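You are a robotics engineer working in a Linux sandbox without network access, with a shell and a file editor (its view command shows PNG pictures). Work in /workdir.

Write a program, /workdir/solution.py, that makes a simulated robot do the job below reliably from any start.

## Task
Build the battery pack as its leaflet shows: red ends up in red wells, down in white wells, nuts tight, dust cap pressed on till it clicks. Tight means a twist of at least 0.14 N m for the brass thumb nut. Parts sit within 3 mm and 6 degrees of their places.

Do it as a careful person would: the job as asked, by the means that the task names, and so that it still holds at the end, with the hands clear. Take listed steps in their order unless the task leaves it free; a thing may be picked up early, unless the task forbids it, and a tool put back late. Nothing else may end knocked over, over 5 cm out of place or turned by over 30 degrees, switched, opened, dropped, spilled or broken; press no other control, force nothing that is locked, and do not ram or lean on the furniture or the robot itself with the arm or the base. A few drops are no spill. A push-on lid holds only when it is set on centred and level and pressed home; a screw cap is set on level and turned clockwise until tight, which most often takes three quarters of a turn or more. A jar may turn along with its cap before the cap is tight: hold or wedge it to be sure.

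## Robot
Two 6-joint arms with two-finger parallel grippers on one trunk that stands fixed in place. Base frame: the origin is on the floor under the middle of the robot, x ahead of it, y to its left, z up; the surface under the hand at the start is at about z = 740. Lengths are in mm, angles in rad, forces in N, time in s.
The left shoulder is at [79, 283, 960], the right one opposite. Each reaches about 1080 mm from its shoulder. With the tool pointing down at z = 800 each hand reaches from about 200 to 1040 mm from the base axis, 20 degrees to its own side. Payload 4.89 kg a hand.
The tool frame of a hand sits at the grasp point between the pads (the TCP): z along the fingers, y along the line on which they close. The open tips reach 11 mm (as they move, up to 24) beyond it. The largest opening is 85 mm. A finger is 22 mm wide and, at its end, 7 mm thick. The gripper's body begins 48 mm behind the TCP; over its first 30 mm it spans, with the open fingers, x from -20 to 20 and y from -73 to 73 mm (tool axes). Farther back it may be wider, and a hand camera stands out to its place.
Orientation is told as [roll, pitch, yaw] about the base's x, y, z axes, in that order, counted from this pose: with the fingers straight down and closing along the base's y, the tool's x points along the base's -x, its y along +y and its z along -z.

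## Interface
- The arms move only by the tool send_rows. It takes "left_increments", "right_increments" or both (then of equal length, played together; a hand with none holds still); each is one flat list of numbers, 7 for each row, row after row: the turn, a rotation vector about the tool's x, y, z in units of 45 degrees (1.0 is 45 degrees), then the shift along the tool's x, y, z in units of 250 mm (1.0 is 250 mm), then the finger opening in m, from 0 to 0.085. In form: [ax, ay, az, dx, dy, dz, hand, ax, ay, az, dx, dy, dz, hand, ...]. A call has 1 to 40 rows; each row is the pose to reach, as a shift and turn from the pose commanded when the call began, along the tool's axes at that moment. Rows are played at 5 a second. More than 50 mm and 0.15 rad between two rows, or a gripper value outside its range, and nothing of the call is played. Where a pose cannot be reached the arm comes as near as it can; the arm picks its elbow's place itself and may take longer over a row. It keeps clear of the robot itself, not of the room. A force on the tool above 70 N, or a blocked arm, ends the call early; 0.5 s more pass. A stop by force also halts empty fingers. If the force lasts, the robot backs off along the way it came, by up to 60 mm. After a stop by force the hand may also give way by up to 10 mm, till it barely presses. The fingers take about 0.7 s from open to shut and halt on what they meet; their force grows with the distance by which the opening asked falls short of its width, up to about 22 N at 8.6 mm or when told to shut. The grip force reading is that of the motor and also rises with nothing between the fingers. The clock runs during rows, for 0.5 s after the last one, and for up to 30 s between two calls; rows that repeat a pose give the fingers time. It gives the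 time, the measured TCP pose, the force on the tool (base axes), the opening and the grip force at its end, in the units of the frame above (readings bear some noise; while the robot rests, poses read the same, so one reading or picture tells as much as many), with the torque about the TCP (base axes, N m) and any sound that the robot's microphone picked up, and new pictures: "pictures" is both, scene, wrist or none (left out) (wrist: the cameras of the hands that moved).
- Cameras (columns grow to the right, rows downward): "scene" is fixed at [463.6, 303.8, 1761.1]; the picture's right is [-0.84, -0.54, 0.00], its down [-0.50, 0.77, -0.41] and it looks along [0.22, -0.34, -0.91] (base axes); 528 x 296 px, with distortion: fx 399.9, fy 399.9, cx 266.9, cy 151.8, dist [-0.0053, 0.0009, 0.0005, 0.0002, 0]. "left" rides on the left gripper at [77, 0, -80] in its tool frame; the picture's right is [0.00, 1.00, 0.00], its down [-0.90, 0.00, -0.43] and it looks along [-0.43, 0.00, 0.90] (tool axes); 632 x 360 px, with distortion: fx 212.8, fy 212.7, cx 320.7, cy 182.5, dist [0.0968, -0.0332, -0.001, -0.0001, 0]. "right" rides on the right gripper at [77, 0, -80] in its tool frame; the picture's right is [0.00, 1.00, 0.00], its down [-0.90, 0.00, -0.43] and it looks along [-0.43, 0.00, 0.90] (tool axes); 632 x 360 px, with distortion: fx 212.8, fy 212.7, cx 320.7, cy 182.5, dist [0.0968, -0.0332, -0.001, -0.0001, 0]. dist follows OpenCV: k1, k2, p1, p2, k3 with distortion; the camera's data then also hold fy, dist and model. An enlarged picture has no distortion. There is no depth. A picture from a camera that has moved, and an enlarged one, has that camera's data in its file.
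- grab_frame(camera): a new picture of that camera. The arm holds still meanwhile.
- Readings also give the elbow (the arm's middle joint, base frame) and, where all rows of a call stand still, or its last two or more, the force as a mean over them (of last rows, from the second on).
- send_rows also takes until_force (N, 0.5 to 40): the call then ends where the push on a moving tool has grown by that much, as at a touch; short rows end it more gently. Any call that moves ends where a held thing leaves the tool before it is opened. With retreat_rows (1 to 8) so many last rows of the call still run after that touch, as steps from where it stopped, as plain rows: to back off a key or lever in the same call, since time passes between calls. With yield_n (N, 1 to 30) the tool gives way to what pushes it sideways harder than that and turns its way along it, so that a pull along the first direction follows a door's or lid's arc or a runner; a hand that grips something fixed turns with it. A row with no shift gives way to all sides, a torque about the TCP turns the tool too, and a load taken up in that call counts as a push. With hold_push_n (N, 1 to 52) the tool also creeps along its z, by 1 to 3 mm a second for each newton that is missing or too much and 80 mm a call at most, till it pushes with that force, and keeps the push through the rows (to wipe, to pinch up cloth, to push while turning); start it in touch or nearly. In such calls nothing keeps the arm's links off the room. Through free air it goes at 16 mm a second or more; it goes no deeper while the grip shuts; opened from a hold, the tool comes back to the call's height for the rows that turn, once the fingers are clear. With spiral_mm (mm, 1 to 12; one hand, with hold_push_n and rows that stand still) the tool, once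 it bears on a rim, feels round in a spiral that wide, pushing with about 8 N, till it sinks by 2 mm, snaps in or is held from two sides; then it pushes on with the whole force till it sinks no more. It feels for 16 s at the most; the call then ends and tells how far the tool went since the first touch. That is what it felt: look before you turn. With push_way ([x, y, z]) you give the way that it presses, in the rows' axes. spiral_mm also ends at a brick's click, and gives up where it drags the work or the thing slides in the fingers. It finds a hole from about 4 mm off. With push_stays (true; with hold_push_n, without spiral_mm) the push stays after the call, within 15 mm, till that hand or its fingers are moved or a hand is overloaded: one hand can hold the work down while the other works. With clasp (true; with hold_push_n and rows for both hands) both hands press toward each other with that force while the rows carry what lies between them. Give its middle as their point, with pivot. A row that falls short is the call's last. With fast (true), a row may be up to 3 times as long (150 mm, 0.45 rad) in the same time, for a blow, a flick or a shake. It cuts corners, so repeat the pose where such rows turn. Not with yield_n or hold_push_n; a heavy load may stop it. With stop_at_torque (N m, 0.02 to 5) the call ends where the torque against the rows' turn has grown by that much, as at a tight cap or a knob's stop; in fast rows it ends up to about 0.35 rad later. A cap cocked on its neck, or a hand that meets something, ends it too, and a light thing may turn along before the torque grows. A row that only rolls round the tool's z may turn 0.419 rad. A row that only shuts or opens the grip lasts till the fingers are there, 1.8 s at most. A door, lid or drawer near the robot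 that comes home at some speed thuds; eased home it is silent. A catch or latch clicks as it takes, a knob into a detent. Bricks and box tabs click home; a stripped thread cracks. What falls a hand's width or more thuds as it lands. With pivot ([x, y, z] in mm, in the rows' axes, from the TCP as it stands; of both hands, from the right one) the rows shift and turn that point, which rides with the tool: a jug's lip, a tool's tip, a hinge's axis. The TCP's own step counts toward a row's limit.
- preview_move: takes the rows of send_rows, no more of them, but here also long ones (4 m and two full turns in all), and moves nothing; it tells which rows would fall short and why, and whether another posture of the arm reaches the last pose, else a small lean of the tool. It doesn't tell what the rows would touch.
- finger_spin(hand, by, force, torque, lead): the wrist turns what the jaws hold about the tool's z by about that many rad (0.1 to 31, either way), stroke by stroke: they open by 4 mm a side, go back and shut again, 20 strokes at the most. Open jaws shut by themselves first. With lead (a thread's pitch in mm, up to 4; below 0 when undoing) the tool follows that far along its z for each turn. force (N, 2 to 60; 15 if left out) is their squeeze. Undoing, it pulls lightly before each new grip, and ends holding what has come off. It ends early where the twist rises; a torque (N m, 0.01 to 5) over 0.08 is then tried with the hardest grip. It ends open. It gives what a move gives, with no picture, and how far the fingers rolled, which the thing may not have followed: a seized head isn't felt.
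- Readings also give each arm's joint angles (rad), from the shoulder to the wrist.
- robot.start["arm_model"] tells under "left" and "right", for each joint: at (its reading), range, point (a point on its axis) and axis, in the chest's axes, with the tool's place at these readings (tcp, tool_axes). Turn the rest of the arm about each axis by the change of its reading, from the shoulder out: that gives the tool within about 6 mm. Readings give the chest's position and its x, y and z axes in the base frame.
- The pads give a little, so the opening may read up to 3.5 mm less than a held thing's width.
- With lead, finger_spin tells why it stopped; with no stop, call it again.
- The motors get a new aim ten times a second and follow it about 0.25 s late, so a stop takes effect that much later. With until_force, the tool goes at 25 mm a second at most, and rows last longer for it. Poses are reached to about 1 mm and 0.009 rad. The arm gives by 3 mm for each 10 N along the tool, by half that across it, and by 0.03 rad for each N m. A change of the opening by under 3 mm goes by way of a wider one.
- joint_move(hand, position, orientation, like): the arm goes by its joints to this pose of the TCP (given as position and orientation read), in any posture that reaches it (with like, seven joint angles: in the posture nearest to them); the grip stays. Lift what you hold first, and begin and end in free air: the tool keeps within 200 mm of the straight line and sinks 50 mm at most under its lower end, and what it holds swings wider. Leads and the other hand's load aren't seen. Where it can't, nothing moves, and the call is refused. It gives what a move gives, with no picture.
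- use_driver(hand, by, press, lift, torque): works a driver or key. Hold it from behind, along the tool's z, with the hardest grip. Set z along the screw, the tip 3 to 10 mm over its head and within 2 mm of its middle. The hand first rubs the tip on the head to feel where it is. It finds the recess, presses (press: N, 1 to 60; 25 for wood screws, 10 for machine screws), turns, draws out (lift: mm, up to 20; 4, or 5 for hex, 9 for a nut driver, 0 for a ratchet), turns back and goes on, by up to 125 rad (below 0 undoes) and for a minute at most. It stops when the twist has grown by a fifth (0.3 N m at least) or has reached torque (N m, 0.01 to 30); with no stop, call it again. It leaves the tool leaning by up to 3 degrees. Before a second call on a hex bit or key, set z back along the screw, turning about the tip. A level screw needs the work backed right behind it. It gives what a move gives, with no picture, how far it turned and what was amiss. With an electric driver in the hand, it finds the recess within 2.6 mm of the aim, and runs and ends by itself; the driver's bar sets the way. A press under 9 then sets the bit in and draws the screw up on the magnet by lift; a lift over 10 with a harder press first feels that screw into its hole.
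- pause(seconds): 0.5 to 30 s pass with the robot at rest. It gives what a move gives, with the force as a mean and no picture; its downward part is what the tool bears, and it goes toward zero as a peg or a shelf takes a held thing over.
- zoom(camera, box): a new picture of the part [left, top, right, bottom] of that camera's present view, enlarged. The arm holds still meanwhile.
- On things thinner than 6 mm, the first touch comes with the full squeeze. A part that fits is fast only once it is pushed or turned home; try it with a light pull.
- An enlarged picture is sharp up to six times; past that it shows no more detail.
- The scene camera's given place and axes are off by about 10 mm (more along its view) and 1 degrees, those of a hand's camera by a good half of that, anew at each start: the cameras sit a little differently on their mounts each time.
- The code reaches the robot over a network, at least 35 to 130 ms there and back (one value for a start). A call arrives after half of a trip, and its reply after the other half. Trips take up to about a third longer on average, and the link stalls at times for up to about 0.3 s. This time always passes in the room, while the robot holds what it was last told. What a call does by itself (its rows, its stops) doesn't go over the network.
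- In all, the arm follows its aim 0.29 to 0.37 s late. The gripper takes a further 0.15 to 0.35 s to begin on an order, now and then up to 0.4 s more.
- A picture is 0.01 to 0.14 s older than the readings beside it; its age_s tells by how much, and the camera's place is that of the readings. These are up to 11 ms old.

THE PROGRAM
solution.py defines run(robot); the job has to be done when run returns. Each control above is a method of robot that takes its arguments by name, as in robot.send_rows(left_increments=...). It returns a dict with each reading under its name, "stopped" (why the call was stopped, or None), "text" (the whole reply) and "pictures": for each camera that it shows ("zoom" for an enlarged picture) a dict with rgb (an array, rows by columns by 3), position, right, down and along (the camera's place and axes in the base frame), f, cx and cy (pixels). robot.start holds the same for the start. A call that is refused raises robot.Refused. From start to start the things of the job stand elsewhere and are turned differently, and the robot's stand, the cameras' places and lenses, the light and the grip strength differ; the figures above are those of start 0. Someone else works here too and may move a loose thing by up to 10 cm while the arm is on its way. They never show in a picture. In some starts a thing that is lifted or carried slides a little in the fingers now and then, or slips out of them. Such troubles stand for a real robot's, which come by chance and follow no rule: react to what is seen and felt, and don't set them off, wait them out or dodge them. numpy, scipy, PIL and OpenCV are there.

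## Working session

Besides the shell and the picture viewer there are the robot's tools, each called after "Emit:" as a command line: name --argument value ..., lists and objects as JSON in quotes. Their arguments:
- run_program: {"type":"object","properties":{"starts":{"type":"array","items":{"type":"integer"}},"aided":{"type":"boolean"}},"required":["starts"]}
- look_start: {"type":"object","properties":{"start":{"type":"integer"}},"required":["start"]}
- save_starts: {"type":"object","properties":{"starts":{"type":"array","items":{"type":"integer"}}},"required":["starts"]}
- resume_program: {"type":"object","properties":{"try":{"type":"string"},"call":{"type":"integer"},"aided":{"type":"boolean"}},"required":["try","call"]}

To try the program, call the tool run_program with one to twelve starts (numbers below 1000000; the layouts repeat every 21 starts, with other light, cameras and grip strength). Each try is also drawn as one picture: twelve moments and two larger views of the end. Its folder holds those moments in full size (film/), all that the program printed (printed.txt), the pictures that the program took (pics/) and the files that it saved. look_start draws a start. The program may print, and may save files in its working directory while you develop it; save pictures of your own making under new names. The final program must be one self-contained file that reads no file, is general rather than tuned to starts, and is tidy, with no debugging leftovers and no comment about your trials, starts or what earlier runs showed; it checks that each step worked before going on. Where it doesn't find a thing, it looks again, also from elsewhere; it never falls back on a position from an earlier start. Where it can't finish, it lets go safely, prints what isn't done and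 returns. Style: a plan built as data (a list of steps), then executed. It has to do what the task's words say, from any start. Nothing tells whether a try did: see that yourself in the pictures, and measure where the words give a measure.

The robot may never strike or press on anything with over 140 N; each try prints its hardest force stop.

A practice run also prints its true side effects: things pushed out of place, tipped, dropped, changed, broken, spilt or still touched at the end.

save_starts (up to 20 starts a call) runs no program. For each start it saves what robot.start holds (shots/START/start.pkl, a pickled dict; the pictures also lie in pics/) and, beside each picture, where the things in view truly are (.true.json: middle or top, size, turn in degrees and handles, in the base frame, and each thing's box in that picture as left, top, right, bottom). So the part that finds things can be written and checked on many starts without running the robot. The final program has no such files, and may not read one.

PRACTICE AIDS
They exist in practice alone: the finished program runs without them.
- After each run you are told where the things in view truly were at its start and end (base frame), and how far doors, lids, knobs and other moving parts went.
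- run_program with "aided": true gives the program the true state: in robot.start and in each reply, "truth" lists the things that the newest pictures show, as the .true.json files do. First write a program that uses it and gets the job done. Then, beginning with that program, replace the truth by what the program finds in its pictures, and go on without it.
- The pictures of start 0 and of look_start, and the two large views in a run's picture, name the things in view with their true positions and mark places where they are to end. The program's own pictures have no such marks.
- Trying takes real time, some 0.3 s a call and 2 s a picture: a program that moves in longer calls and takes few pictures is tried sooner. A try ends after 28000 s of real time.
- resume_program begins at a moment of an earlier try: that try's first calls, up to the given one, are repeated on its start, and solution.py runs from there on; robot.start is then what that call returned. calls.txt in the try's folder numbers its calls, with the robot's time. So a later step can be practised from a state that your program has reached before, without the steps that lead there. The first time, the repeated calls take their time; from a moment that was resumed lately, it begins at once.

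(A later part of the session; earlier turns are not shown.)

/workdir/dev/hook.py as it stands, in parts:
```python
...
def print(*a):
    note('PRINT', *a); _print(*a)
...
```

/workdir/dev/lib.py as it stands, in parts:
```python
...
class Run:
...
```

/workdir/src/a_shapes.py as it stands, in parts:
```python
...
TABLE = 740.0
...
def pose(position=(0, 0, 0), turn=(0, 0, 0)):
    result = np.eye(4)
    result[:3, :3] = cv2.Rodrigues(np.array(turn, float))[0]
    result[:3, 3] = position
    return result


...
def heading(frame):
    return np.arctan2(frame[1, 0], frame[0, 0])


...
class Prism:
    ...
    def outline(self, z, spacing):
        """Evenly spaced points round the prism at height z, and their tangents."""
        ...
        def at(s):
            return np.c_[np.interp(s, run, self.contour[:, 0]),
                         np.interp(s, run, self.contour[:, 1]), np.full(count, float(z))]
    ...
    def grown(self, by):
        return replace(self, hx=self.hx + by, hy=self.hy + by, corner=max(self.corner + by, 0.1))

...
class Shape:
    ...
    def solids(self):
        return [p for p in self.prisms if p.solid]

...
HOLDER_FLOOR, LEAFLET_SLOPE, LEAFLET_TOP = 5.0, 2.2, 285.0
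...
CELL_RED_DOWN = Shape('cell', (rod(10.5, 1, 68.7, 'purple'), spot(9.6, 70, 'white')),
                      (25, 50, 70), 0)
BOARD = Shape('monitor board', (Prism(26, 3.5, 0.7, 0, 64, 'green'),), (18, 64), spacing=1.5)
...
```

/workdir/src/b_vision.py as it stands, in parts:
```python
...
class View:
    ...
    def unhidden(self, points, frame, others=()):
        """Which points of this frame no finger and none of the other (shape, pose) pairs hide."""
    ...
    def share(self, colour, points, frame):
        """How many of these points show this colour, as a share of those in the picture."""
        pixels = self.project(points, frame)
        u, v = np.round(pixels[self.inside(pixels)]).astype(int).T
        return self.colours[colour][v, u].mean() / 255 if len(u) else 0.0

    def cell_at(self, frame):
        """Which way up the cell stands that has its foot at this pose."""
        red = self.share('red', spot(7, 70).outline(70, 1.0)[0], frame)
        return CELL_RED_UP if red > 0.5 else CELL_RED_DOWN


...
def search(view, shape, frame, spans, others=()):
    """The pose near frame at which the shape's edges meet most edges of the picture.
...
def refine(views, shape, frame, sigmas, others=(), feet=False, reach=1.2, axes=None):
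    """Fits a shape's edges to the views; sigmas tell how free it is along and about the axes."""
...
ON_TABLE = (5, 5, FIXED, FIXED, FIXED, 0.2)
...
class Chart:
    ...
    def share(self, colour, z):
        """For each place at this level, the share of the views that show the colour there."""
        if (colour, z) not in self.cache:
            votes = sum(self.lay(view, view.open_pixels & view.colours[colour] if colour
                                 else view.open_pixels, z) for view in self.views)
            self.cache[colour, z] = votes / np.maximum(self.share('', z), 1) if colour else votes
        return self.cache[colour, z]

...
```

```bash
cd /workdir; sed -n 1,300p src/b_vision.py
```

```text
# ---------------------------------------------------------------- pictures

MAT_TINT = np.array([0.80, 1.0, 0.85], np.float32)


class Camera:
    """What is learnt about a hand camera: the error of its mount and how it sees the green mat."""

    def __init__(self, picture):
        self.focal, self.centre = picture['f'], np.array([picture['cx'], picture['cy']])
        self.size = np.array(picture['rgb'].shape[1::-1])
        self.error = np.eye(4)
        self.mat = MAT_TINT * 140
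        self.offsets = []           # where the pictures tell that it sits, in the tool frame
        self.told = None            # their mean

    def box_round(self, points):
        """The part of the camera's picture that holds these points of the tool frame."""
        local = carry(inverse(self.mount), points)
        rays = (local[:, :2] / np.maximum(local[:, 2:], 1)).clip(-1.5, 1.5)
        square = (rays ** 2).sum(1, keepdims=True).clip(0, 1.5)
        pixels = self.focal * rays * (1 + 0.097 * square - 0.033 * square ** 2) + self.centre
        low, high = pixels.min(0), pixels.max(0)
        size = self.size * np.clip(((high - low) / self.size).max(), 1 / 6, 1)
        corner = ((low + high - size) / 2).clip(0, self.size - size)
        return [*corner, *(corner + size)]

    def learn_tint(self, views):
        pixels = np.vstack([view.rgb[::4, ::4].reshape(-1, 3) for view in views])
        hue, sat, value = cv2.cvtColor(pixels[None] / np.float32(255), cv2.COLOR_RGB2HSV)[0].T
        mat = (hue > 70) & (hue < 180) & (sat > 0.08) & (sat < 0.45) & (value > 0.2)
        if mat.sum() > 500:
            self.mat = np.median(pixels[mat], axis=0).astype(np.float32)
        for view in views:
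            view.__dict__.pop('colours', None)

    def learn_place(self, offset):
        if len(self.offsets) < 12:
            self.offsets.append(offset)
            rest = [inverse(offset) @ other for other in self.offsets]
            self.told = offset @ pose(np.mean([r[:3, 3] for r in rest], axis=0),
                                      np.mean([turn_of(r) for r in rest], axis=0))

    @property
    def mount(self):
        """The camera's pose in the tool frame."""
        return self.told @ self.error


def camera_pose(picture):
    axes = np.array([picture['right'], picture['down'], picture['along']], float).T
    return pose(picture['position'], Rotation.from_matrix(axes).as_rotvec())


class View:
    """An enlarged picture of a hand camera, with the fingers that stand in it."""

    def __init__(self, picture, camera, tool, gap):
        self.rgb = np.ascontiguousarray(picture['rgb'])
        self.focal = picture['f']
        self.centre = np.array([picture['cx'], picture['cy']])
        self.told = camera_pose(picture)
        self.camera = camera
        self.fingers = gripper(gap)
        camera.learn_place(inverse(tool) @ self.told)

    @property
    def frame(self):
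        return self.told @ self.camera.error

    @property
    def tool(self):
        return self.frame @ inverse(self.camera.mount)

    def project(self, points, frame=np.eye(4)):
        """The pixels of points that are given in this frame."""
        local = carry(inverse(self.frame) @ frame, points)
        return self.focal * local[..., :2] / np.maximum(local[..., 2:], 1) + self.centre

    def inside(self, pixels, border=4):
        size = np.array(self.rgb.shape[1::-1])
        return ((pixels > border) & (pixels < size - 1 - border)).all(-1)

    def unhidden(self, points, frame, others=()):
        """Which points of this frame no finger and none of the other (shape, pose) pairs hide."""
        seen = self.inside(self.project(points, frame))
        for shape, place in [(self.fingers, self.tool), *others]:
            local = carry(inverse(place) @ frame, points)
            eye = (inverse(place) @ self.frame)[:3, 3]
            for prism in shape.solids:
                seen &= ~prism.hides(local, eye, 0.6)
        return seen

    @cached_property
    def smooth(self):
        return cv2.GaussianBlur(np.sqrt(self.rgb / np.float32(255)), (0, 0), 0.8)

    @cached_property
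    def colours(self):
        """Masks of the colours that matter, judged against the look of the mat."""
        rgb = cv2.GaussianBlur(self.rgb, (0, 0), 0.6) * (MAT_TINT / self.camera.mat)
        hue, sat, value = cv2.split(cv2.cvtColor(rgb.astype(np.float32), cv2.COLOR_RGB2HSV))
        greenish = (hue > 95) & (hue < 175)
        bluish = (hue > 190) & (hue < 236)
        masks = {
            'red': ((hue > 335) | (hue < 12)) & (sat > 0.25) & (value > 0.35),
            'orange': (hue >= 12) & (hue < 36) & (sat > 0.33) & (value > 0.5),
            'yellow': (hue < 70) & (((hue >= 34) & (sat > 0.33) & (value > 0.3))
                                    | ((hue > 44) & (sat > 0.17) & (value > 1.4))),
            'green': greenish & (sat > 0.29),
            'blue': bluish & (sat > 0.25) & (sat + value / 2 > 1.03) & (value > 0.6),
            'purple': (hue >= 238) & (hue < 335) & (sat > np.where(hue > 255, 0.07, 0.18)),
            'white': (sat < 0.15) & (value > 0.95),
            'pale': (sat < 0.25) & (value > 0.8),
            'dark': (value < 0.9) & ((sat < 0.1) | (~greenish & (sat < 0.2)) | (value < 0.25)),
            'mat': greenish & (sat > 0.11) & (sat < 0.38) & (value > 0.3)}
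        masks['floor'] = masks['mat'] | (bluish & (sat > 0.17) & (value > 0.3) & ~masks['blue'])
        masks['well'] = masks['red'] | masks['white']
        masks['hole'] = self.holes(rgb.min(2))
        return {name: mask.astype(np.uint8) * 255 for name, mask in masks.items()}

    @property
    def scale(self):
        """Pixels to the mm, on the table."""
        return self.focal / (self.frame[2, 3] - TABLE)

    def holes(self, light):
        """Where a small dark spot has white all round it."""
        size = int(9 * self.scale) | 1
        slant = np.eye(int(0.7 * size) | 1)
        lines = [np.ones((size, 1)), np.ones((1, size)), slant, slant[::-1]]
        filled = np.min([cv2.morphologyEx(light, cv2.MORPH_CLOSE, np.uint8(k)) for k in lines], 0)
        return cv2.dilate(np.uint8((filled > 1) & (light < 0.8 * filled)), None)

    def draw(self, mask, prism, frame, value):
        corners = [[*xy, z] for xy in prism.contour[::6] for z in (prism.z0, prism.z1)]
        hull = cv2.convexHull(self.project(corners, frame).clip(-9e3, 9e3).astype(np.int32))
        cv2.fillConvexPoly(mask, hull, value)

    @cached_property
    def open_pixels(self):
        """A mask of where no finger stands in the picture."""
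        mask = np.full(self.rgb.shape[:2], 255, np.uint8)
        for prism in self.fingers.solids[3:]:
            self.draw(mask, prism, self.tool, 0)
        return cv2.erode(mask, np.ones((9, 9), np.uint8))

    def wide_patches(self, mask, width):
        """The parts of a mask that are at least this wide on the table, small gaps aside."""
        def grow(region, by):
            return cv2.distanceTransform(np.uint8(~region), cv2.DIST_L2, 5) <= by * self.scale

        closed = ~grow(~grow(mask > 0, width / 4), width / 4)
        return grow(~grow(~closed, width / 2), 0.7 * width)

    def share(self, colour, points, frame):
        """How many of these points show this colour, as a share of those in the picture."""
        pixels = self.project(points, frame)
        u, v = np.round(pixels[self.inside(pixels)]).astype(int).T
        return self.colours[colour][v, u].mean() / 255 if len(u) else 0.0

    def cell_at(self, frame):
        """Which way up the cell stands that has its foot at this pose."""
        red = self.share('red', spot(7, 70).outline(70, 1.0)[0], frame)
        return CELL_RED_UP if red > 0.5 else CELL_RED_DOWN


# ---------------------------------------------------------------- fitting outlines

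@dataclass
class Fit:
    pose: np.ndarray
    support: float      # share of the expected edge points at which the pictures show an edge
    count: int          # of expected edge points
    matches: list


def expected_edges(view, shape, frame, others, feet):
    """The edge points that a view should show of a shape, their pixels and their normals there."""
    points, tangents = shape.edges((inverse(frame) @ view.frame)[:3, 3], feet)
    seen = view.unhidden(points, frame, others)
    points, tangents = points[seen], tangents[seen]
    pixels = view.project(points, frame)
    along = view.project(points + 0.1 * tangents, frame) - pixels
    along /= np.linalg.norm(along, axis=1)[:, None] + 1e-9
    return points, pixels, np.c_[along[:, 1], -along[:, 0]]


def nearest_edges(view, pixels, normals, reach):
    """How far along each normal the picture's edge lies, and whether there is one."""
    steps = np.arange(-np.ceil(reach) - 1, np.ceil(reach) + 1.1, 0.5)
    profile = 0
    for aside in (-1.5, 0, 1.5):
        at = (pixels[:, None] + steps[:, None] * normals[:, None]
              + aside * (normals[:, ::-1] * [1, -1])[:, None]).astype(np.float32)
        profile += cv2.remap(view.smooth, at, None, cv2.INTER_LINEAR,
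                             borderMode=cv2.BORDER_REPLICATE) / 3
    slope = np.linalg.norm(profile[:, 2:] - profile[:, :-2], axis=2)
    before, here, after, steps = slope[:, :-2], slope[:, 1:-1], slope[:, 2:], steps[2:-2]
    peaks = here * (here >= before) * (here >= after)
    best = np.argmax(np.sqrt(peaks) * np.exp(-(steps / reach) ** 2), axis=1)
    a, b, c, peak = (values[np.arange(len(best)), best] for values in (before, here, after, peaks))
    offset = steps[best] + 0.25 * np.clip((a - c) / np.minimum(a - 2 * b + c, -1e-9), -2, 2)
    return offset, peak > 0.012


class Outline:
    """The edges that a view should show of a shape, to judge poses some steps from this one."""

    def __init__(self, view, shape, frame, others, feet, step):
        points, _, normals = expected_edges(view, shape, frame, others, feet)
        pick = np.linspace(0, len(points) - 1, min(len(points), 220)).astype(int)
        self.view, self.points, normals = view, points[pick], normals[pick].astype(np.float32)
        blur = max(0.8, 0.3 * step * view.focal / np.linalg.norm(frame[:3, 3] - view.frame[:3, 3]))
        image = cv2.GaussianBlur(view.smooth, (0, 0), blur)
        du, dv = (cv2.Sobel(image, cv2.CV_32F, *order) * blur / 8 for order in ((1, 0), (0, 1)))
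        self.tensor = np.dstack([(du * du).sum(2), 2 * (du * dv).sum(2), (dv * dv).sum(2)])
        self.weights = np.c_[normals[:, 0] ** 2, normals[:, 0] * normals[:, 1], normals[:, 1] ** 2]

    def scores(self, frames):
        """For each pose, the share of the outline that meets edges of the picture."""
        if len(self.points) < 12:
            return np.zeros(len(frames))
        at = self.view.project(carry_all(frames, self.points)).astype(np.float32)
        across = (cv2.remap(self.tensor, at, None, cv2.INTER_LINEAR) * self.weights).sum(2).clip(0)
        return (across / (across + 0.02 ** 2)).mean(1)


def search(view, shape, frame, spans, others=()):
    """The pose near frame at which the shape's edges meet most edges of the picture.

    spans gives (half range, step) for some of the motions along and about the base's x, y and z.
    """
    finest = min(step for k, (_, step) in spans.items() if k < 3)
    outline = Outline(view, shape, frame, others, False, finest)
    axes = [np.linspace(-spans[k][0], spans[k][0], 2 * round(spans[k][0] / spans[k][1]) + 1)
            if k in spans else [0.0] for k in range(6)]
    shifts = np.array([pose(by) for by in itertools.product(*axes[:3])])
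    middle = shape.middle(frame)
    best, best_score = frame, 0
    for turn in itertools.product(*axes[3:]):
        frames = shifts @ (middle @ pose(turn=turn) @ inverse(middle) @ frame)
        scores = outline.scores(frames)
        if scores.max() > best_score:
            best, best_score = frames[scores.argmax()], scores.max()
    return best


def refine(views, shape, frame, sigmas, others=(), feet=False, reach=1.2, axes=None):
    """Fits a shape's edges to the views; sigmas tell how free it is along and about the axes."""
    sigmas, motion = np.array(sigmas, float), np.zeros(6)
    axes = shape.middle(frame) if axes is None else axes
    start = inverse(axes) @ frame
    own_turn = sigmas * np.r_[0, 0, 0, start[:3, 2]] * (0 if shape.period else 500)
    prior = np.eye(6) + np.outer(own_turn, own_turn)        # a round part does not turn
    matches, count, good = [], 0, 0

    def moved(by):
        return axes @ pose(by[:3], by[3:]) @ start

    def misfit(by):
        return np.concatenate([((view.project(points, moved(by)) - pixels) * normals).sum(1) / scale
                               for view, points, pixels, normals, scale in matches])

    for width in (reach, 0.6 * reach, 0.4, 0.35):
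        matches, count = [], 0
        for view in views:
            points, pixels, normals = expected_edges(view, shape, moved(motion), others, feet)
            if len(points):
                scale = view.focal / np.linalg.norm(frame[:3, 3] - view.frame[:3, 3])
                offset, found = nearest_edges(view, pixels, normals, max(2.0, width * scale))
                pixels = pixels + offset[:, None] * normals
                matches.append((view, points[found], pixels[found], normals[found], scale))
                count += len(points)
        if sum(len(match[1]) for match in matches) < 12:
            return Fit(frame, 0.0, count, [])
        for _ in range(4):
            errors = misfit(motion)
            slopes = np.array([misfit(motion + 0.01 * step) - errors
                               for step in np.diag(sigmas)]).T / 0.01
            weights = 1 / (1 + (3 * errors / width) ** 2) / 0.4 ** 2
            pull = slopes.T * weights @ errors + prior @ (motion / sigmas)
            motion -= sigmas * np.linalg.solve(slopes.T * weights @ slopes + prior, pull)
        limit = np.concatenate([np.full(len(points), max(0.3, 0.9 / scale))
                                for _, points, _, _, scale in matches])
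        good = (np.abs(misfit(motion)) < limit).sum()
    return Fit(moved(motion), good / count, count, matches)


def best_of(fits):
    return max(fits, key=lambda fit: fit.support)


FIXED = 1e-4
ON_TABLE = (5, 5, FIXED, FIXED, FIXED, 0.2)
UNTURNED = (1, 1, FIXED, FIXED, FIXED, FIXED)
PLAY = (0.4, 0.4, FIXED, FIXED, FIXED, 0.005)
ON_SEAT = (FIXED, 1, 5, 0.02, FIXED, 0.02)
```

```bash
cd /workdir; sed -n 300,600p src/b_vision.py
```

```text
ON_SEAT = (FIXED, 1, 5, 0.02, FIXED, 0.02)
FREE = (10, 10, 10, 0.1, 0.1, 0.2)
TUMBLED = (3, 3, 3, 0.1, 0.1, 0.1)


def calibrate(views, guesses):
    """Finds the error of a camera's mount from its views of the case, and the case's pose."""
    def free_fit(view, guess):
        return refine([view], CASE, refine([view], CASE, guess, FREE, reach=2.0).pose, FREE)

    def apply(values):
        camera.error = pose(values[:3], values[3:6])
        return pose((*values[6:8], TABLE), (0, 0, values[8]))

    def misfit(values):
        place = apply(values)
        return np.concatenate([((view.project(points, place) - pixels) * normals).sum(1) / scale
                               for fit in fits
                               for view, points, pixels, normals, scale in fit.matches])

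    camera, case = views[0].camera, guesses[0]
    before = camera.error
    spans = {0: (7.5, 1.5), 1: (7.5, 1.5), 2: (16, 2), 5: (0.12, 0.03)}
    fits = [free_fit(view, search(view, CASE, guess, spans)) for view, guess in zip(views, guesses)]
    if sum(fit.support > 0.42 for fit in fits) < 3:
        raise Trouble('the case is not clear in the pictures')
    values = np.r_[camera.error[:3, 3], turn_of(camera.error), case[:2, 3], heading(case)]
    for softness in (2.0, 0.5, 0.2, 0.2):
        values = least_squares(misfit, values, x_scale='jac', loss='cauchy', f_scale=softness).x
        case = apply(values)
        fits = [best_of([fit, free_fit(view, case)]) for view, fit in zip(views, fits)]
    if np.median(np.abs(misfit(values))) > 0.5:
        camera.error = before
        raise Trouble('the pictures of the case do not agree')
    return case


# ---------------------------------------------------------------- searching the table

class Chart:
    """Views laid over a level grid, to find parts by their colours and to tell where it is free."""

    def __init__(self, views, middle, half, step=2.0):
        self.views, self.step = views, step
        self.corner = np.array(middle, float) - half
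        self.shape = tuple((np.ones(2) * half * 2 / step).astype(int))
        self.places = self.corner + step * np.moveaxis(np.indices(self.shape), 0, -1)
        self.cache = {}

    def lay(self, view, mask, z):
        """A mask of a view as it falls on the level z over the table; rows run along x."""
        plane = np.array([[0, self.step, self.corner[0]], [self.step, 0, self.corner[1]],
                          [0, 0, TABLE + z], [0, 0, 1]])
        lens = np.vstack([np.c_[view.focal * np.eye(2), view.centre], (0, 0, 1)])
        mapping = lens @ (inverse(view.frame) @ plane)[:3]
        laid = cv2.warpPerspective(mask, mapping, self.shape[::-1],
                                   flags=cv2.INTER_LINEAR | cv2.WARP_INVERSE_MAP)
        rows, columns = np.ogrid[:self.shape[0], :self.shape[1]]
        ahead = mapping[2, 0] * columns + mapping[2, 1] * rows + mapping[2, 2] > 0
        return laid * ahead / np.float32(255)

    def share(self, colour, z):
        """For each place at this level, the share of the views that show the colour there."""
        if (colour, z) not in self.cache:
            votes = sum(self.lay(view, view.open_pixels & view.colours[colour] if colour
                                 else view.open_pixels, z) for view in self.views)
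            self.cache[colour, z] = votes / np.maximum(self.share('', z), 1) if colour else votes
        return self.cache[colour, z]

    def patches(self, colour, z, length):
        """Where the views agree on a colour, without the tape and other lines of this length."""
        share, line = self.share(colour, z), np.ones((int(length / self.step) | 1, 1), np.uint8)
        lines = np.maximum(*(cv2.morphologyEx(share, cv2.MORPH_OPEN, k) for k in (line, line.T)))
        return (share - lines) ** 1.5

    def floor_round(self, size):
        """For each place, the share of bare floor in a square of this size round it."""
        return cv2.blur(self.share('floor', 0), (int(size / self.step) | 1,) * 2)

    def seen_through(self, colours, z):
        """Where, at this level, some view looks through to one of these colours."""
        found = np.zeros(self.shape, bool)
        for view in self.views:
            mask = np.bitwise_or.reduce([view.colours[colour] for colour in colours])
            mask = cv2.erode(mask & view.open_pixels, np.ones((3, 3), np.uint8))
            found |= self.lay(view, mask, z) > 0.6
        return found

    def distances(self, frame):
        return np.linalg.norm(self.places - frame[:2, 3], axis=2)

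    def taken_from(self, other, values):
        """The values of another chart at this chart's places."""
        index = np.round((self.places - other.corner) / other.step).astype(int)
        return values[tuple(np.moveaxis(index.clip(0, np.array(other.shape) - 1), -1, 0))]

    def opened(self, mask, size):
        """The mask without what is narrower than size."""
        square = np.ones((int(size / self.step) | 1,) * 2, np.uint8)
        return cv2.morphologyEx(mask.astype(np.uint8), cv2.MORPH_OPEN, square) > 0

    def mat(self):
        """Where the green mat lies."""
        green = self.opened(self.share('mat', 0) > 0.5, 40).astype(np.uint8)
        outlines = cv2.findContours(green, cv2.RETR_EXTERNAL, cv2.CHAIN_APPROX_SIMPLE)[0]
        if not outlines:
            raise Trouble('the green mat is not in view')
        left, top, width, height = cv2.boundingRect(max(outlines, key=cv2.contourArea))
        green[:] = 0
        green[top:top + height, left:left + width] = 1
        return green > 0

    def relief(self):
        """How high things stand at each place, and where the leaning leaflets are."""
        covered = ~self.opened(self.share('floor', 0) > 0.45, 24)
        leaflets = self.opened(covered, 170) & (self.places[..., 0] > 550)
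        standing = self.opened(self.share('floor', 0) < 0.4, 28)
        standing |= ~self.seen_through(['floor', 'pale'], 0)
        heights = np.zeros(self.shape)
        for z in range(10, 120, 10):
            heights[standing] = z
            standing &= ~self.seen_through(['floor'] if z < 20 else ['floor', 'pale'], z)
        depth = np.zeros(self.shape[1])
        for row, leaning in zip(heights, leaflets):
            depth = (depth + self.step) * leaning
            row[leaning] = np.minimum(LEAFLET_SLOPE * depth, LEAFLET_TOP)[leaning]
        return heights, leaflets

    def find(self, shape, most, weights=1.0):
        """The places that, so weighted, look most like the shape, best first, as (score, pose)."""
        half = int((shape.radius + 7) / self.step)
        axis = np.arange(half, -half - 1, -1) * self.step
        grid = np.dstack([*np.meshgrid(axis, axis, indexing='ij'), np.zeros((len(axis),) * 2)])
        up = np.array([0, 0, 1.0])
        size = [fft.next_fast_len(length + 2 * half, True) for length in self.shape]
        layers = {(colour, z): fft.rfft2(self.patches(colour, z, 3 * shape.radius + 45), size)
                  for z in shape.levels for colour in set(shape.paint(grid + z * up).flat) - {''}}
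        best, best_yaw = np.full(self.shape, -1.0), np.zeros(self.shape)
        for yaw in np.arange(0, shape.period, min(0.2, 7 / shape.radius)) if shape.period else [0]:
            local = carry(spin(-yaw), grid)
            close, spectrum = shape.distance(local) < 7, 0
            for (colour, z), layer in layers.items():
                own = shape.paint(local + z * up) == colour
                kernel = own / own.sum() - (close & ~own) / (close & ~own).sum()
                spectrum = spectrum + layer * fft.rfft2(np.float32(kernel / len(layers)), size)
            score = fft.irfft2(spectrum, size)[half:, half:][:self.shape[0], :self.shape[1]]
            best_yaw[score > best] = yaw
            best = np.maximum(best, score)
        if shape is SLEEVE:         # as white as the tray and the holder
            best *= np.minimum(1, 1.5 * self.floor_round(40))
        best = np.where(weights, best * weights, -1)
        found = []
        for _ in range(most):
            at = np.unravel_index(best.argmax(), best.shape)
            found.append((best[at], pose((*self.places[at], TABLE), (0, 0, best_yaw[at]))))
            best[self.distances(found[-1][1]) < max(shape.radius, 20)] = -1
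        return found


# ---------------------------------------------------------------- parts that lie anyhow

class Evidence:
    """What some views tell of a part that is none of the known (shape, pose) pairs."""

    LOOKS = {'well': ['red', 'white'], '': ['white', 'dark']}

    def __init__(self, views, shape, known):
        self.views, self.shape, self.known = views, shape, known
        self.noise = np.random.default_rng(0).normal
        self.points, colours, self.normals = shape.surface
        names = sorted(set(colours), key=lambda name: name != shape.solids[0].colour)
        self.channels = np.array([names.index(colour) for colour in colours])
        self.weights = [np.dstack([self.weigh(view, name) for name in names]) for view in views]

    def weigh(self, view, colour):
        """For each pixel: 1 if it shows the colour, less if something else explains that."""
        seen, explained = view.colours[colour], np.zeros(view.rgb.shape[:2], np.uint8)
        prisms = [(prism, frame) for shape, frame in self.known for prism in shape.prisms]
        for prism, frame in sorted(prisms, key=lambda pair: pair[0].z1 + pair[1][2, 3]):
            alike = colour in self.LOOKS.get(prism.colour, [prism.colour])
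            view.draw(explained, prism.grown(2.0 * alike), frame, int(alike))
        if colour == 'white':
            explained |= view.wide_patches(seen, 21)
        weights = np.where(seen > 0, 1 - 0.75 * explained, -0.4) * (view.open_pixels > 0)
        return cv2.GaussianBlur(np.float32(weights), (0, 0), 1.0)

    def verdicts(self, points):
        """For each view: its weights at rows of points, by colour, and which points it holds."""
        for view, weights in zip(self.views, self.weights):
            pixels = view.project(points).astype(np.float32)
            found = cv2.remap(weights, pixels, None, cv2.INTER_LINEAR)
            yield view, np.atleast_3d(found), view.inside(pixels)

    def filling(self, frames):
        """For each pose, how much of the part's colours its outline would hold: about 1 at best."""
        points = carry_all(frames, self.points)
        normals = self.normals @ frames[:, :3, :3].transpose(0, 2, 1)
        total = 0
        for view, weights, _ in self.verdicts(points):
            rays = view.frame[:3, 3] - points.mean(1)
            rays /= np.linalg.norm(rays, axis=1)[:, None]
            areas = (normals @ rays[..., None])[..., 0].clip(0)
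            total += (areas * weights[:, np.arange(len(self.channels)), self.channels]).sum(1)
        return 4 * total / np.linalg.norm(self.normals, axis=1).sum() / len(self.views)

    def blobs(self, levels, step):
        """For these level grids of points, how much each looks like the part's middle."""
        size = 1 + self.shape.radius / 3 / step
        scores = []
        for level in levels:
            total, count = np.sum([(weights[..., 0].clip(0), held)
                                   for _, weights, held in self.verdicts(level)], axis=0)
            agreed = (total / np.maximum(count, 2)) ** 3
            fine, coarse = (cv2.GaussianBlur(agreed, (0, 0), blur) for blur in (size, 3 * size))
            scores.append(fine - coarse)
        return np.clip(scores, 0, None)

    def leads(self, middle, half, most, earlier):
        """The likeliest points over a piece of the table; what earlier views showed counts less."""
        chart = Chart(self.views, middle, half, 3.0)
        levels = np.array([np.dstack([chart.places, np.full(chart.shape, TABLE + z)])
                           for z in range(5, 125, 8)])
        scores = self.blobs(levels, chart.step)
        scores /= 1 + 6 * Evidence(earlier, self.shape, []).blobs(levels, chart.step)
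        scores /= 1 + 3 * (((chart.places - middle) / half) ** 2).sum(2)
        found = []
        while len(found) < most and scores.max() > 0.003:
            found.append(levels[np.unravel_index(scores.argmax(), scores.shape)])
            scores[:, chart.distances(pose(found[-1])) < self.shape.radius + 30] = 0
        return found

    def evolve(self, score, places, turns, scales, tipping=0.2):
        """Breeds poses, given by their middles and turns, for the best score; returns that one."""
        centre, count = np.array([0, 0, self.shape.height / 2]), len(places)
        frames = np.tile(np.eye(4), (count, 1, 1))
        for scale in scales:
            places = self.noise(places, 5 * scale)
            jolts = scale * self.noise(0, (tipping, tipping, 0.2), (count, 3))
            turns = Rotation.from_rotvec(jolts) * turns
            frames[:, :3, :3] = turns.as_matrix()
            lowest = (frames[:, 2, :3] @ (self.points - centre).T).min(1)
            places[:, 2] = np.maximum(places[:, 2], TABLE - lowest)
            frames[:, :3, 3] = places - frames[:, :3, :3] @ centre
            parents = np.resize(np.argsort(-score(frames))[:count // 15], count)
            places, turns = places[parents], turns[parents]
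        return frames[parents[0]]

    def settle(self, lead, turn, tipping, count=900):
        """The pose, tipped about like turn, in which the shape best fills its colours."""
        turns = Rotation.from_rotvec(np.outer(np.linspace(0, 2 * np.pi, count), (0, 0, 1)))
        return self.evolve(self.filling, self.noise(lead, (9, 9, 15), (count, 3)),
                           turns * Rotation.from_rotvec(turn), np.geomspace(1.2, 0.2, 9), tipping)

    def sharpen(self, frame, others, count=450):
        """The fit near this pose in which the shape's edges meet those of the views."""
        def score(frames):
            edges = np.mean([outline.scores(frames) for outline in outlines], axis=0)
            return self.filling(frames) + 2 * edges

        for step, scales in ((2.5, (0.8, 0.6, 0.4, 0.3)), (1.0, (0.3, 0.2, 0.15, 0.1))):
            outlines = [Outline(view, self.shape, frame, others, True, step) for view in self.views]
            frame = self.evolve(score, np.tile(self.shape.middle(frame)[:3, 3], (count, 1)),
                                Rotation.from_matrix(frame[:3, :3]), scales)
        return refine(self.views, self.shape, frame, TUMBLED, others, True)

    def merit(self, fit):
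        most = len(self.views) * sum(len(points) for points, _ in self.shape.rims + self.shape.feet)
        return self.filling(fit.pose[None])[0] + 2.5 * (fit.support - 0.5) * fit.count / most

    def gold_at_foot(self, frame):
        """How well the board's contacts show where this pose has them; upright breaks a tie."""
        contacts = np.vstack([GOLD_CONTACTS.outline(z, 1)[0] for z in (4, 7, 10)])
        shown = sum(view.share(GOLD_CONTACTS.colour, contacts, frame) for view in self.views)
        return shown + 0.01 * frame[2, 2]

    def fit(self, lead):
        """The best fit of the part near this point, on whichever side it lies."""
        turns = [(0, 0, 0), (np.pi / 2, 0, 0),
                 (np.pi, 0, 0) if self.shape in CELLS else (0, np.pi / 2, 0)]
        near = [(shape, frame) for shape, frame in self.known
                if apart(frame, pose(lead)) < shape.radius + self.shape.radius + 70]
        fits = [self.sharpen(self.settle(lead, turn, tipping), near)
                for turn in turns for tipping in (0, 0.2)]
        for flip in (np.eye(4), self.shape.flip) * 2:
            fits.append(self.sharpen(max(fits, key=self.merit).pose @ flip, near))
        best = max(fits, key=self.merit)
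        if self.shape is BOARD:
            best.pose = max((best.pose, best.pose @ BOARD.flip), key=self.gold_at_foot)
        return best
```

```bash
cd /workdir/dev; cat lib.py | head -60; cd ..; python3 -c "
import cv2,numpy as np
ims=[cv2.imread(f'runs/020_start8/o{n:03d}.jpg') for n in (8,9,10,11,12,13)]
im=np.vstack([np.hstack(ims[i:i+2]) for i in (0,2,4)])
cv2.imwrite('v/a.png',im)"
```

```text
import glob,pickle,json,time,sys
for f in sorted(glob.glob('/workdir/src/[a-z]_*.py')): exec(compile(open(f).read(),f,'exec'))
from PIL import Image
def overlay(view,shape,frame,others=(),feet=False,im=None,col=(255,0,255)):
    im=view.rgb.copy() if im is None else im
    for u,v in expected_edges(view,shape,frame,others,feet)[1]:
        cv2.circle(im,(int(round(u*16)),int(round(v*16))),12,col,-1,cv2.LINE_AA,4)
    return im
def sheet(ims,out,cols=3,scale=1):
    ims=[cv2.resize(i,(int(632*scale),int(357*scale)),interpolation=cv2.INTER_AREA) for i in ims]
    while len(ims)%cols: ims.append(0*ims[0])
    Image.fromarray(np.vstack([np.hstack(ims[i:i+cols]) for i in range(0,len(ims),cols)])).save(out)
def truth(s):
    T={}
    for c in ['scene','left','right']:
        for t in json.load(open(f'/workdir/shots/{s}/pics/000_{c}.true.json'))['things']: T[(t['name'],tuple(t['centre']))]=t
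    return list(T.values())
def note(*a): pass
class Run:
    def __init__(s,name):
        s.dir=glob.glob(f'/workdir/runs/{name}')[0]
        s.L=pickle.load(open(s.dir+'/views.pkl','rb'))
        s.cams={n:Camera(dict(f=212.8,cx=320.7,cy=182.5,rgb=np.zeros((360,632,3)))) for n in('left','right')}
        s.files=sorted(glob.glob(s.dir+'/pics/*_zoom.png'),key=lambda f:int(f.split('/')[-1].split('_')[0]))
        for e in s.L:
            c=s.cams[e['side']];c.error=e['error'];c.mat=e['mat'];c.learn_place(inverse(e['tool'])@camera_pose(e['pic']))
        s.c={}
    def __getitem__(s,i):
        if i not in s.c:
            e=s.L[i];pic=dict(e['pic'],rgb=np.array(Image.open(s.files[i]).convert('RGB')))
            v=View(pic,s.cams[e['side']],e['tool'],round(e['gap']));v.e=e;s.c[i]=v
        return s.c[i]
def cm(v):
    im=np.zeros_like(v.rgb)
    for n,c in dict(pale=(180,170,150),floor=(90,110,150),mat=(90,140,100),dark=(50,50,50),white=(255,255,255),red=(255,0,0),orange=(255,128,0),yellow=(255,255,0),green=(0,200,0),blue=(0,0,255),purple=(160,0,255)).items(): im[v.colours[n]>0]=c
    return im
def rz_map(pairs,rs,zs,near=False):
    """edge strength of circles (r,z) about the z axis of frames"""
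    a=np.linspace(0,2*np.pi,90,endpoint=False);out=0
    for v,f in pairs:
        g=np.sqrt((cv2.Sobel(v.smooth,cv2.CV_32F,1,0)**2+cv2.Sobel(v.smooth,cv2.CV_32F,0,1)**2).sum(2))
        eye=(inverse(f)@v.frame)[:3,3];aa=np.arctan2(eye[1],eye[0])+(a-np.pi)/2.2 if near else a
        P=np.stack(np.broadcast_arrays(rs[None,:,None]*np.cos(aa),rs[None,:,None]*np.sin(aa),zs[:,None,None]),-1)
        px=v.project(P.reshape(-1,len(a),3),f).astype(np.float32)
        out=out+np.sqrt(cv2.remap(g,px,None,cv2.INTER_LINEAR)).mean(1).reshape(len(zs),len(rs))
    return out/len(pairs)
def peaks(M,rs,zs,n=6):
    from scipy import ndimage
    I=np.argwhere(M==ndimage.maximum_filter(M,5));I=sorted(I,key=lambda i:-M[tuple(i)])[:n]
    return [(round(float(rs[j]),2),round(float(zs[i]),2),round(float(M[i,j]),2)) for i,j in I]

NAMES={'case':CASE,'purple':CELL_RED_UP,'monitor':BOARD,'sleeve':SLEEVE,'grid':GRID,'contact':CONTACTS,'lid':LID,'nut':NUT,'cap':CAP}
def true_things(T):
    out=[]
    for t in T:
        sh=[s for k,s in NAMES.items() if k in t['name']][0]
        if sh is CELL_RED_UP and t['tilt']>170: sh=CELL_RED_DOWN
        h=107 if sh is CASE else 70 if sh in CELLS else sh.height
        out.append((sh,pose((*t['centre'][:2],t['centre'][2]-h/2),(0,0,np.radians(t['yaw']))),t))
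    return out
```

View /workdir/v/a.png

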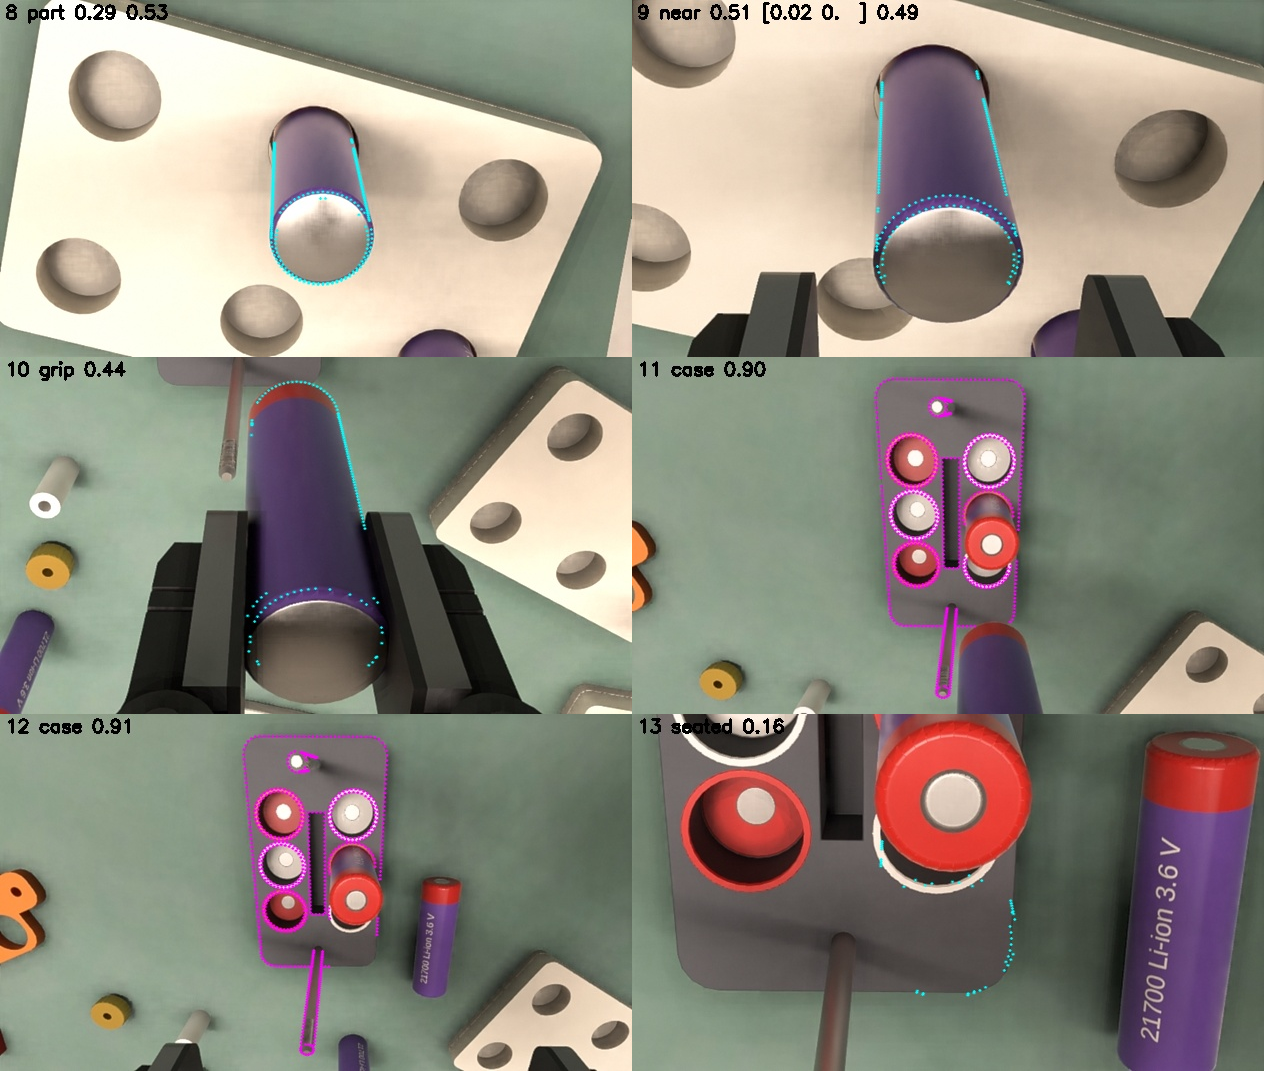

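```bash
cd /workdir/dev; cat > n1.py <<'E'
from lib import *
import re
# all cell/board close-up 'part' fits: both heights
for name in sys.argv[1:]:
  for d in sorted(glob.glob(f'/workdir/runs/{name}')):
    R=Run(d.split('/')[-1])
    cur=None
    for line in open(d+'/log.txt'):
        m=re.search(r'grasp \w+ (cell|monitor board)',line)
        if m: cur=m.group(1)
        elif 'grasp' in line: cur=None
        m=re.search(r'#(\d+) v(\d+) part \S+ sup (\S+)/\d+ at \[(.*?)\] d',line)
        if m and cur:
            v=R[int(m.group(2))]; at=np.array(m.group(4).split(),float)
            known=[(globals()[n],f) for n,f in v.e['known']]
            me=min(known,key=lambda k:np.linalg.norm(k[1][:2,3]-at[:2]))
            others=[k for k in known if k is not me]
            shape=BOARD if cur!='cell' else v.cell_at(pose(at))
            res=[]
            for z in (0,HOLDER_FLOOR):
                g=pose((*at[:2],TABLE+z),(0,0,heading(me[1])))
                spans = {0: (6, 1), 1: (6, 1), 5: (0.2 if shape.period else 0, 0.025)}
                g=search(v,shape,g,spans,others)
                f=refine([v],shape,g,ON_TABLE,others); res.append(f)
            fit=res[0]
            rf = shape.solids[0].grown(5).outline(0, 2)[0]
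            rf = rf[v.unhidden(rf, fit.pose, [(shape, fit.pose)])]
            sh=v.share('floor',rf,fit.pose); pale=v.share('pale',rf,fit.pose)
            print(d[-11:],m.group(1),cur[:4],'dn' if shape is CELL_RED_DOWN else 'up',at[2],f'sup0 {res[0].support:.2f} sup5 {res[1].support:.2f} floor {sh:.2f} pale {pale:.2f} n {len(rf)}', '<<<' if (res[0].support>res[1].support)!=(at[2]<742) else '')
E
export OMP_NUM_THREADS=1; nproc; for s in 019_start2 019_start5 020_start4 020_start8 020_start10 020_start11 020_start12 020_start13; do python3 n1.py $s > /tmp/n1_$s.txt & done; wait; cat /tmp/n1_*.txt
```

```text
1
/019_start2 2 cell dn 745.0 sup0 0.64 sup5 0.92 floor 0.00 pale 1.00 n 34 
/019_start2 8 cell up 740.0 sup0 0.88 sup5 0.66 floor 1.00 pale 0.47 n 34 
/019_start2 14 cell up 740.0 sup0 0.98 sup5 0.78 floor 1.00 pale 0.00 n 34 
/019_start2 20 cell up 740.0 sup0 0.95 sup5 0.68 floor 0.82 pale 0.26 n 34 
/019_start2 26 cell dn 745.0 sup0 0.56 sup5 0.92 floor 0.00 pale 1.00 n 34 
/019_start2 32 cell up 740.0 sup0 0.98 sup5 0.71 floor 1.00 pale 0.00 n 34 
/019_start2 38 moni up 745.0 sup0 0.73 sup5 0.59 floor 0.00 pale 0.66 n 68 <<<
/019_start2 56 cell dn 740.0 sup0 0.22 sup5 0.20 floor 0.52 pale 0.00 n 33 
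/019_start2 58 cell dn 740.0 sup0 0.25 sup5 0.25 floor 0.59 pale 0.00 n 34 <<<
/019_start5 2 cell dn 745.0 sup0 0.64 sup5 0.89 floor 0.00 pale 1.00 n 33 
/019_start5 8 cell up 740.0 sup0 0.89 sup5 0.51 floor 1.00 pale 0.00 n 33 
/019_start5 14 cell up 740.0 sup0 0.93 sup5 0.63 floor 1.00 pale 0.00 n 33 
/019_start5 20 cell up 740.0 sup0 0.92 sup5 0.69 floor 1.00 pale 0.67 n 33 
/019_start5 26 cell dn 745.0 sup0 0.70 sup5 0.89 floor 0.00 pale 1.00 n 33 
/019_start5 32 cell up 740.0 sup0 0.93 sup5 0.63 floor 1.00 pale 0.00 n 34 
/019_start5 38 moni up 745.0 sup0 0.82 sup5 0.91 floor 0.00 pale 0.71 n 69 
/019_start5 56 cell dn 740.0 sup0 0.27 sup5 0.31 floor 0.21 pale 0.24 n 34 <<<
/019_start5 59 cell dn 740.0 sup0 0.28 sup5 0.22 floor 0.21 pale 0.18 n 33 
020_start10 2 cell dn 745.0 sup0 0.60 sup5 0.88 floor 0.00 pale 1.00 n 34 
020_start10 7 cell dn 745.0 sup0 0.70 sup5 0.91 floor 0.00 pale 1.00 n 34 
020_start10 13 cell up 740.0 sup0 0.91 sup5 0.59 floor 1.00 pale 0.38 n 34 
020_start10 19 cell up 740.0 sup0 0.88 sup5 0.55 floor 1.00 pale 0.00 n 34 
020_start10 25 cell up 740.0 sup0 0.90 sup5 0.66 floor 1.00 pale 0.56 n 34 
020_start10 31 cell dn 740.0 sup0 0.94 sup5 0.54 floor 1.00 pale 0.00 n 34 
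020_start10 37 cell up 740.0 sup0 0.94 sup5 0.68 floor 1.00 pale 0.56 n 34 
020_start10 43 moni up 745.0 sup0 0.83 sup5 0.89 floor 0.00 pale 0.91 n 69 
020_start10 69 cell dn 740.0 sup0 0.25 sup5 0.25 floor 0.50 pale 0.00 n 34 
020_start11 2 cell up 740.0 sup0 0.66 sup5 0.39 floor 1.00 pale 0.00 n 34 
020_start11 8 cell dn 745.0 sup0 0.56 sup5 0.81 floor 0.00 pale 1.00 n 34 
020_start11 14 cell dn 745.0 sup0 0.73 sup5 0.85 floor 0.00 pale 1.00 n 34 
020_start11 20 cell up 740.0 sup0 0.82 sup5 0.68 floor 0.94 pale 0.00 n 33 
020_start11 26 cell up 740.0 sup0 0.92 sup5 0.57 floor 1.00 pale 0.00 n 33 
020_start11 32 cell up 740.0 sup0 0.95 sup5 0.56 floor 0.71 pale 0.65 n 34 
020_start11 38 moni up 745.0 sup0 0.76 sup5 0.92 floor 0.00 pale 0.71 n 69 
020_start11 56 cell dn 740.0 sup0 0.26 sup5 0.37 floor 0.53 pale 0.00 n 34 <<<
020_start12 2 cell dn 745.0 sup0 0.51 sup5 0.86 floor 0.00 pale 1.00 n 34 
020_start12 8 cell up 740.0 sup0 0.89 sup5 0.62 floor 1.00 pale 0.15 n 33 
020_start12 14 cell up 740.0 sup0 0.68 sup5 0.41 floor 1.00 pale 0.00 n 34 
020_start12 20 cell up 740.0 sup0 0.94 sup5 0.77 floor 1.00 pale 0.33 n 33 
020_start12 26 cell dn 745.0 sup0 0.63 sup5 0.90 floor 0.00 pale 1.00 n 33 
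020_start12 32 cell up 740.0 sup0 0.92 sup5 0.60 floor 1.00 pale 0.00 n 33 
020_start12 38 moni up 745.0 sup0 0.89 sup5 0.88 floor 0.00 pale 0.70 n 69 <<<
020_start12 61 cell dn 740.0 sup0 0.28 sup5 0.32 floor 0.56 pale 0.00 n 34 <<<
020_start13 2 cell dn 745.0 sup0 0.68 sup5 0.90 floor 0.00 pale 1.00 n 33 
020_start13 8 cell up 740.0 sup0 0.94 sup5 0.73 floor 1.00 pale 0.70 n 33 
020_start13 14 cell up 740.0 sup0 0.93 sup5 0.68 floor 1.00 pale 0.00 n 33 
020_start13 20 cell up 740.0 sup0 0.81 sup5 0.63 floor 1.00 pale 0.00 n 34 
020_start13 26 cell dn 745.0 sup0 0.45 sup5 0.89 floor 0.00 pale 1.00 n 33 
020_start13 32 cell up 740.0 sup0 0.91 sup5 0.59 floor 1.00 pale 0.58 n 33 
020_start13 38 moni up 745.0 sup0 0.84 sup5 0.62 floor 0.00 pale 0.74 n 68 <<<
020_start13 43 moni up 740.0 sup0 0.80 sup5 0.76 floor 1.00 pale 0.07 n 68 
/020_start4 2 cell dn 745.0 sup0 0.58 sup5 0.87 floor 0.00 pale 1.00 n 33 
/020_start4 8 cell up 740.0 sup0 0.91 sup5 0.51 floor 1.00 pale 0.71 n 34 
/020_start4 14 cell up 740.0 sup0 0.82 sup5 0.54 floor 1.00 pale 0.00 n 34 
/020_start4 20 cell up 740.0 sup0 0.93 sup5 0.50 floor 1.00 pale 0.44 n 34 
/020_start4 26 cell dn 745.0 sup0 0.65 sup5 0.92 floor 0.00 pale 1.00 n 33 
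/020_start4 32 cell up 740.0 sup0 0.79 sup5 0.48 floor 1.00 pale 0.00 n 34 
/020_start4 40 moni up 745.0 sup0 0.83 sup5 0.84 floor 0.00 pale 0.76 n 68 
/020_start4 66 cell dn 740.0 sup0 0.34 sup5 0.36 floor 0.53 pale 0.00 n 34 <<<
/020_start8 2 cell up 740.0 sup0 0.81 sup5 0.45 floor 1.00 pale 0.06 n 34 
/020_start8 8 cell dn 740.0 sup0 0.54 sup5 0.86 floor 0.35 pale 1.00 n 34 <<<
/020_start8 27 cell dn 745.0 sup0 0.65 sup5 0.86 floor 0.00 pale 1.00 n 34 
/020_start8 33 cell up 740.0 sup0 0.90 sup5 0.62 floor 1.00 pale 0.47 n 34 
/020_start8 39 cell up 740.0 sup0 0.96 sup5 0.45 floor 1.00 pale 0.00 n 34 
/020_start8 41 cell up 740.0 sup0 0.91 sup5 0.47 floor 1.00 pale 0.00 n 34 
/020_start8 47 cell up 740.0 sup0 0.76 sup5 0.41 floor 0.57 pale 0.71 n 35 
/020_start8 48 cell up 740.0 sup0 0.71 sup5 0.52 floor 0.57 pale 0.71 n 35 
/020_start8 50 cell up 740.0 sup0 0.91 sup5 0.51 floor 1.00 pale 0.00 n 34 
/020_start8 56 moni up 745.0 sup0 0.77 sup5 0.90 floor 0.04 pale 0.78 n 69 
/020_start8 74 cell dn 740.0 sup0 0.25 sup5 0.27 floor 0.56 pale 0.00 n 34 <<<
```

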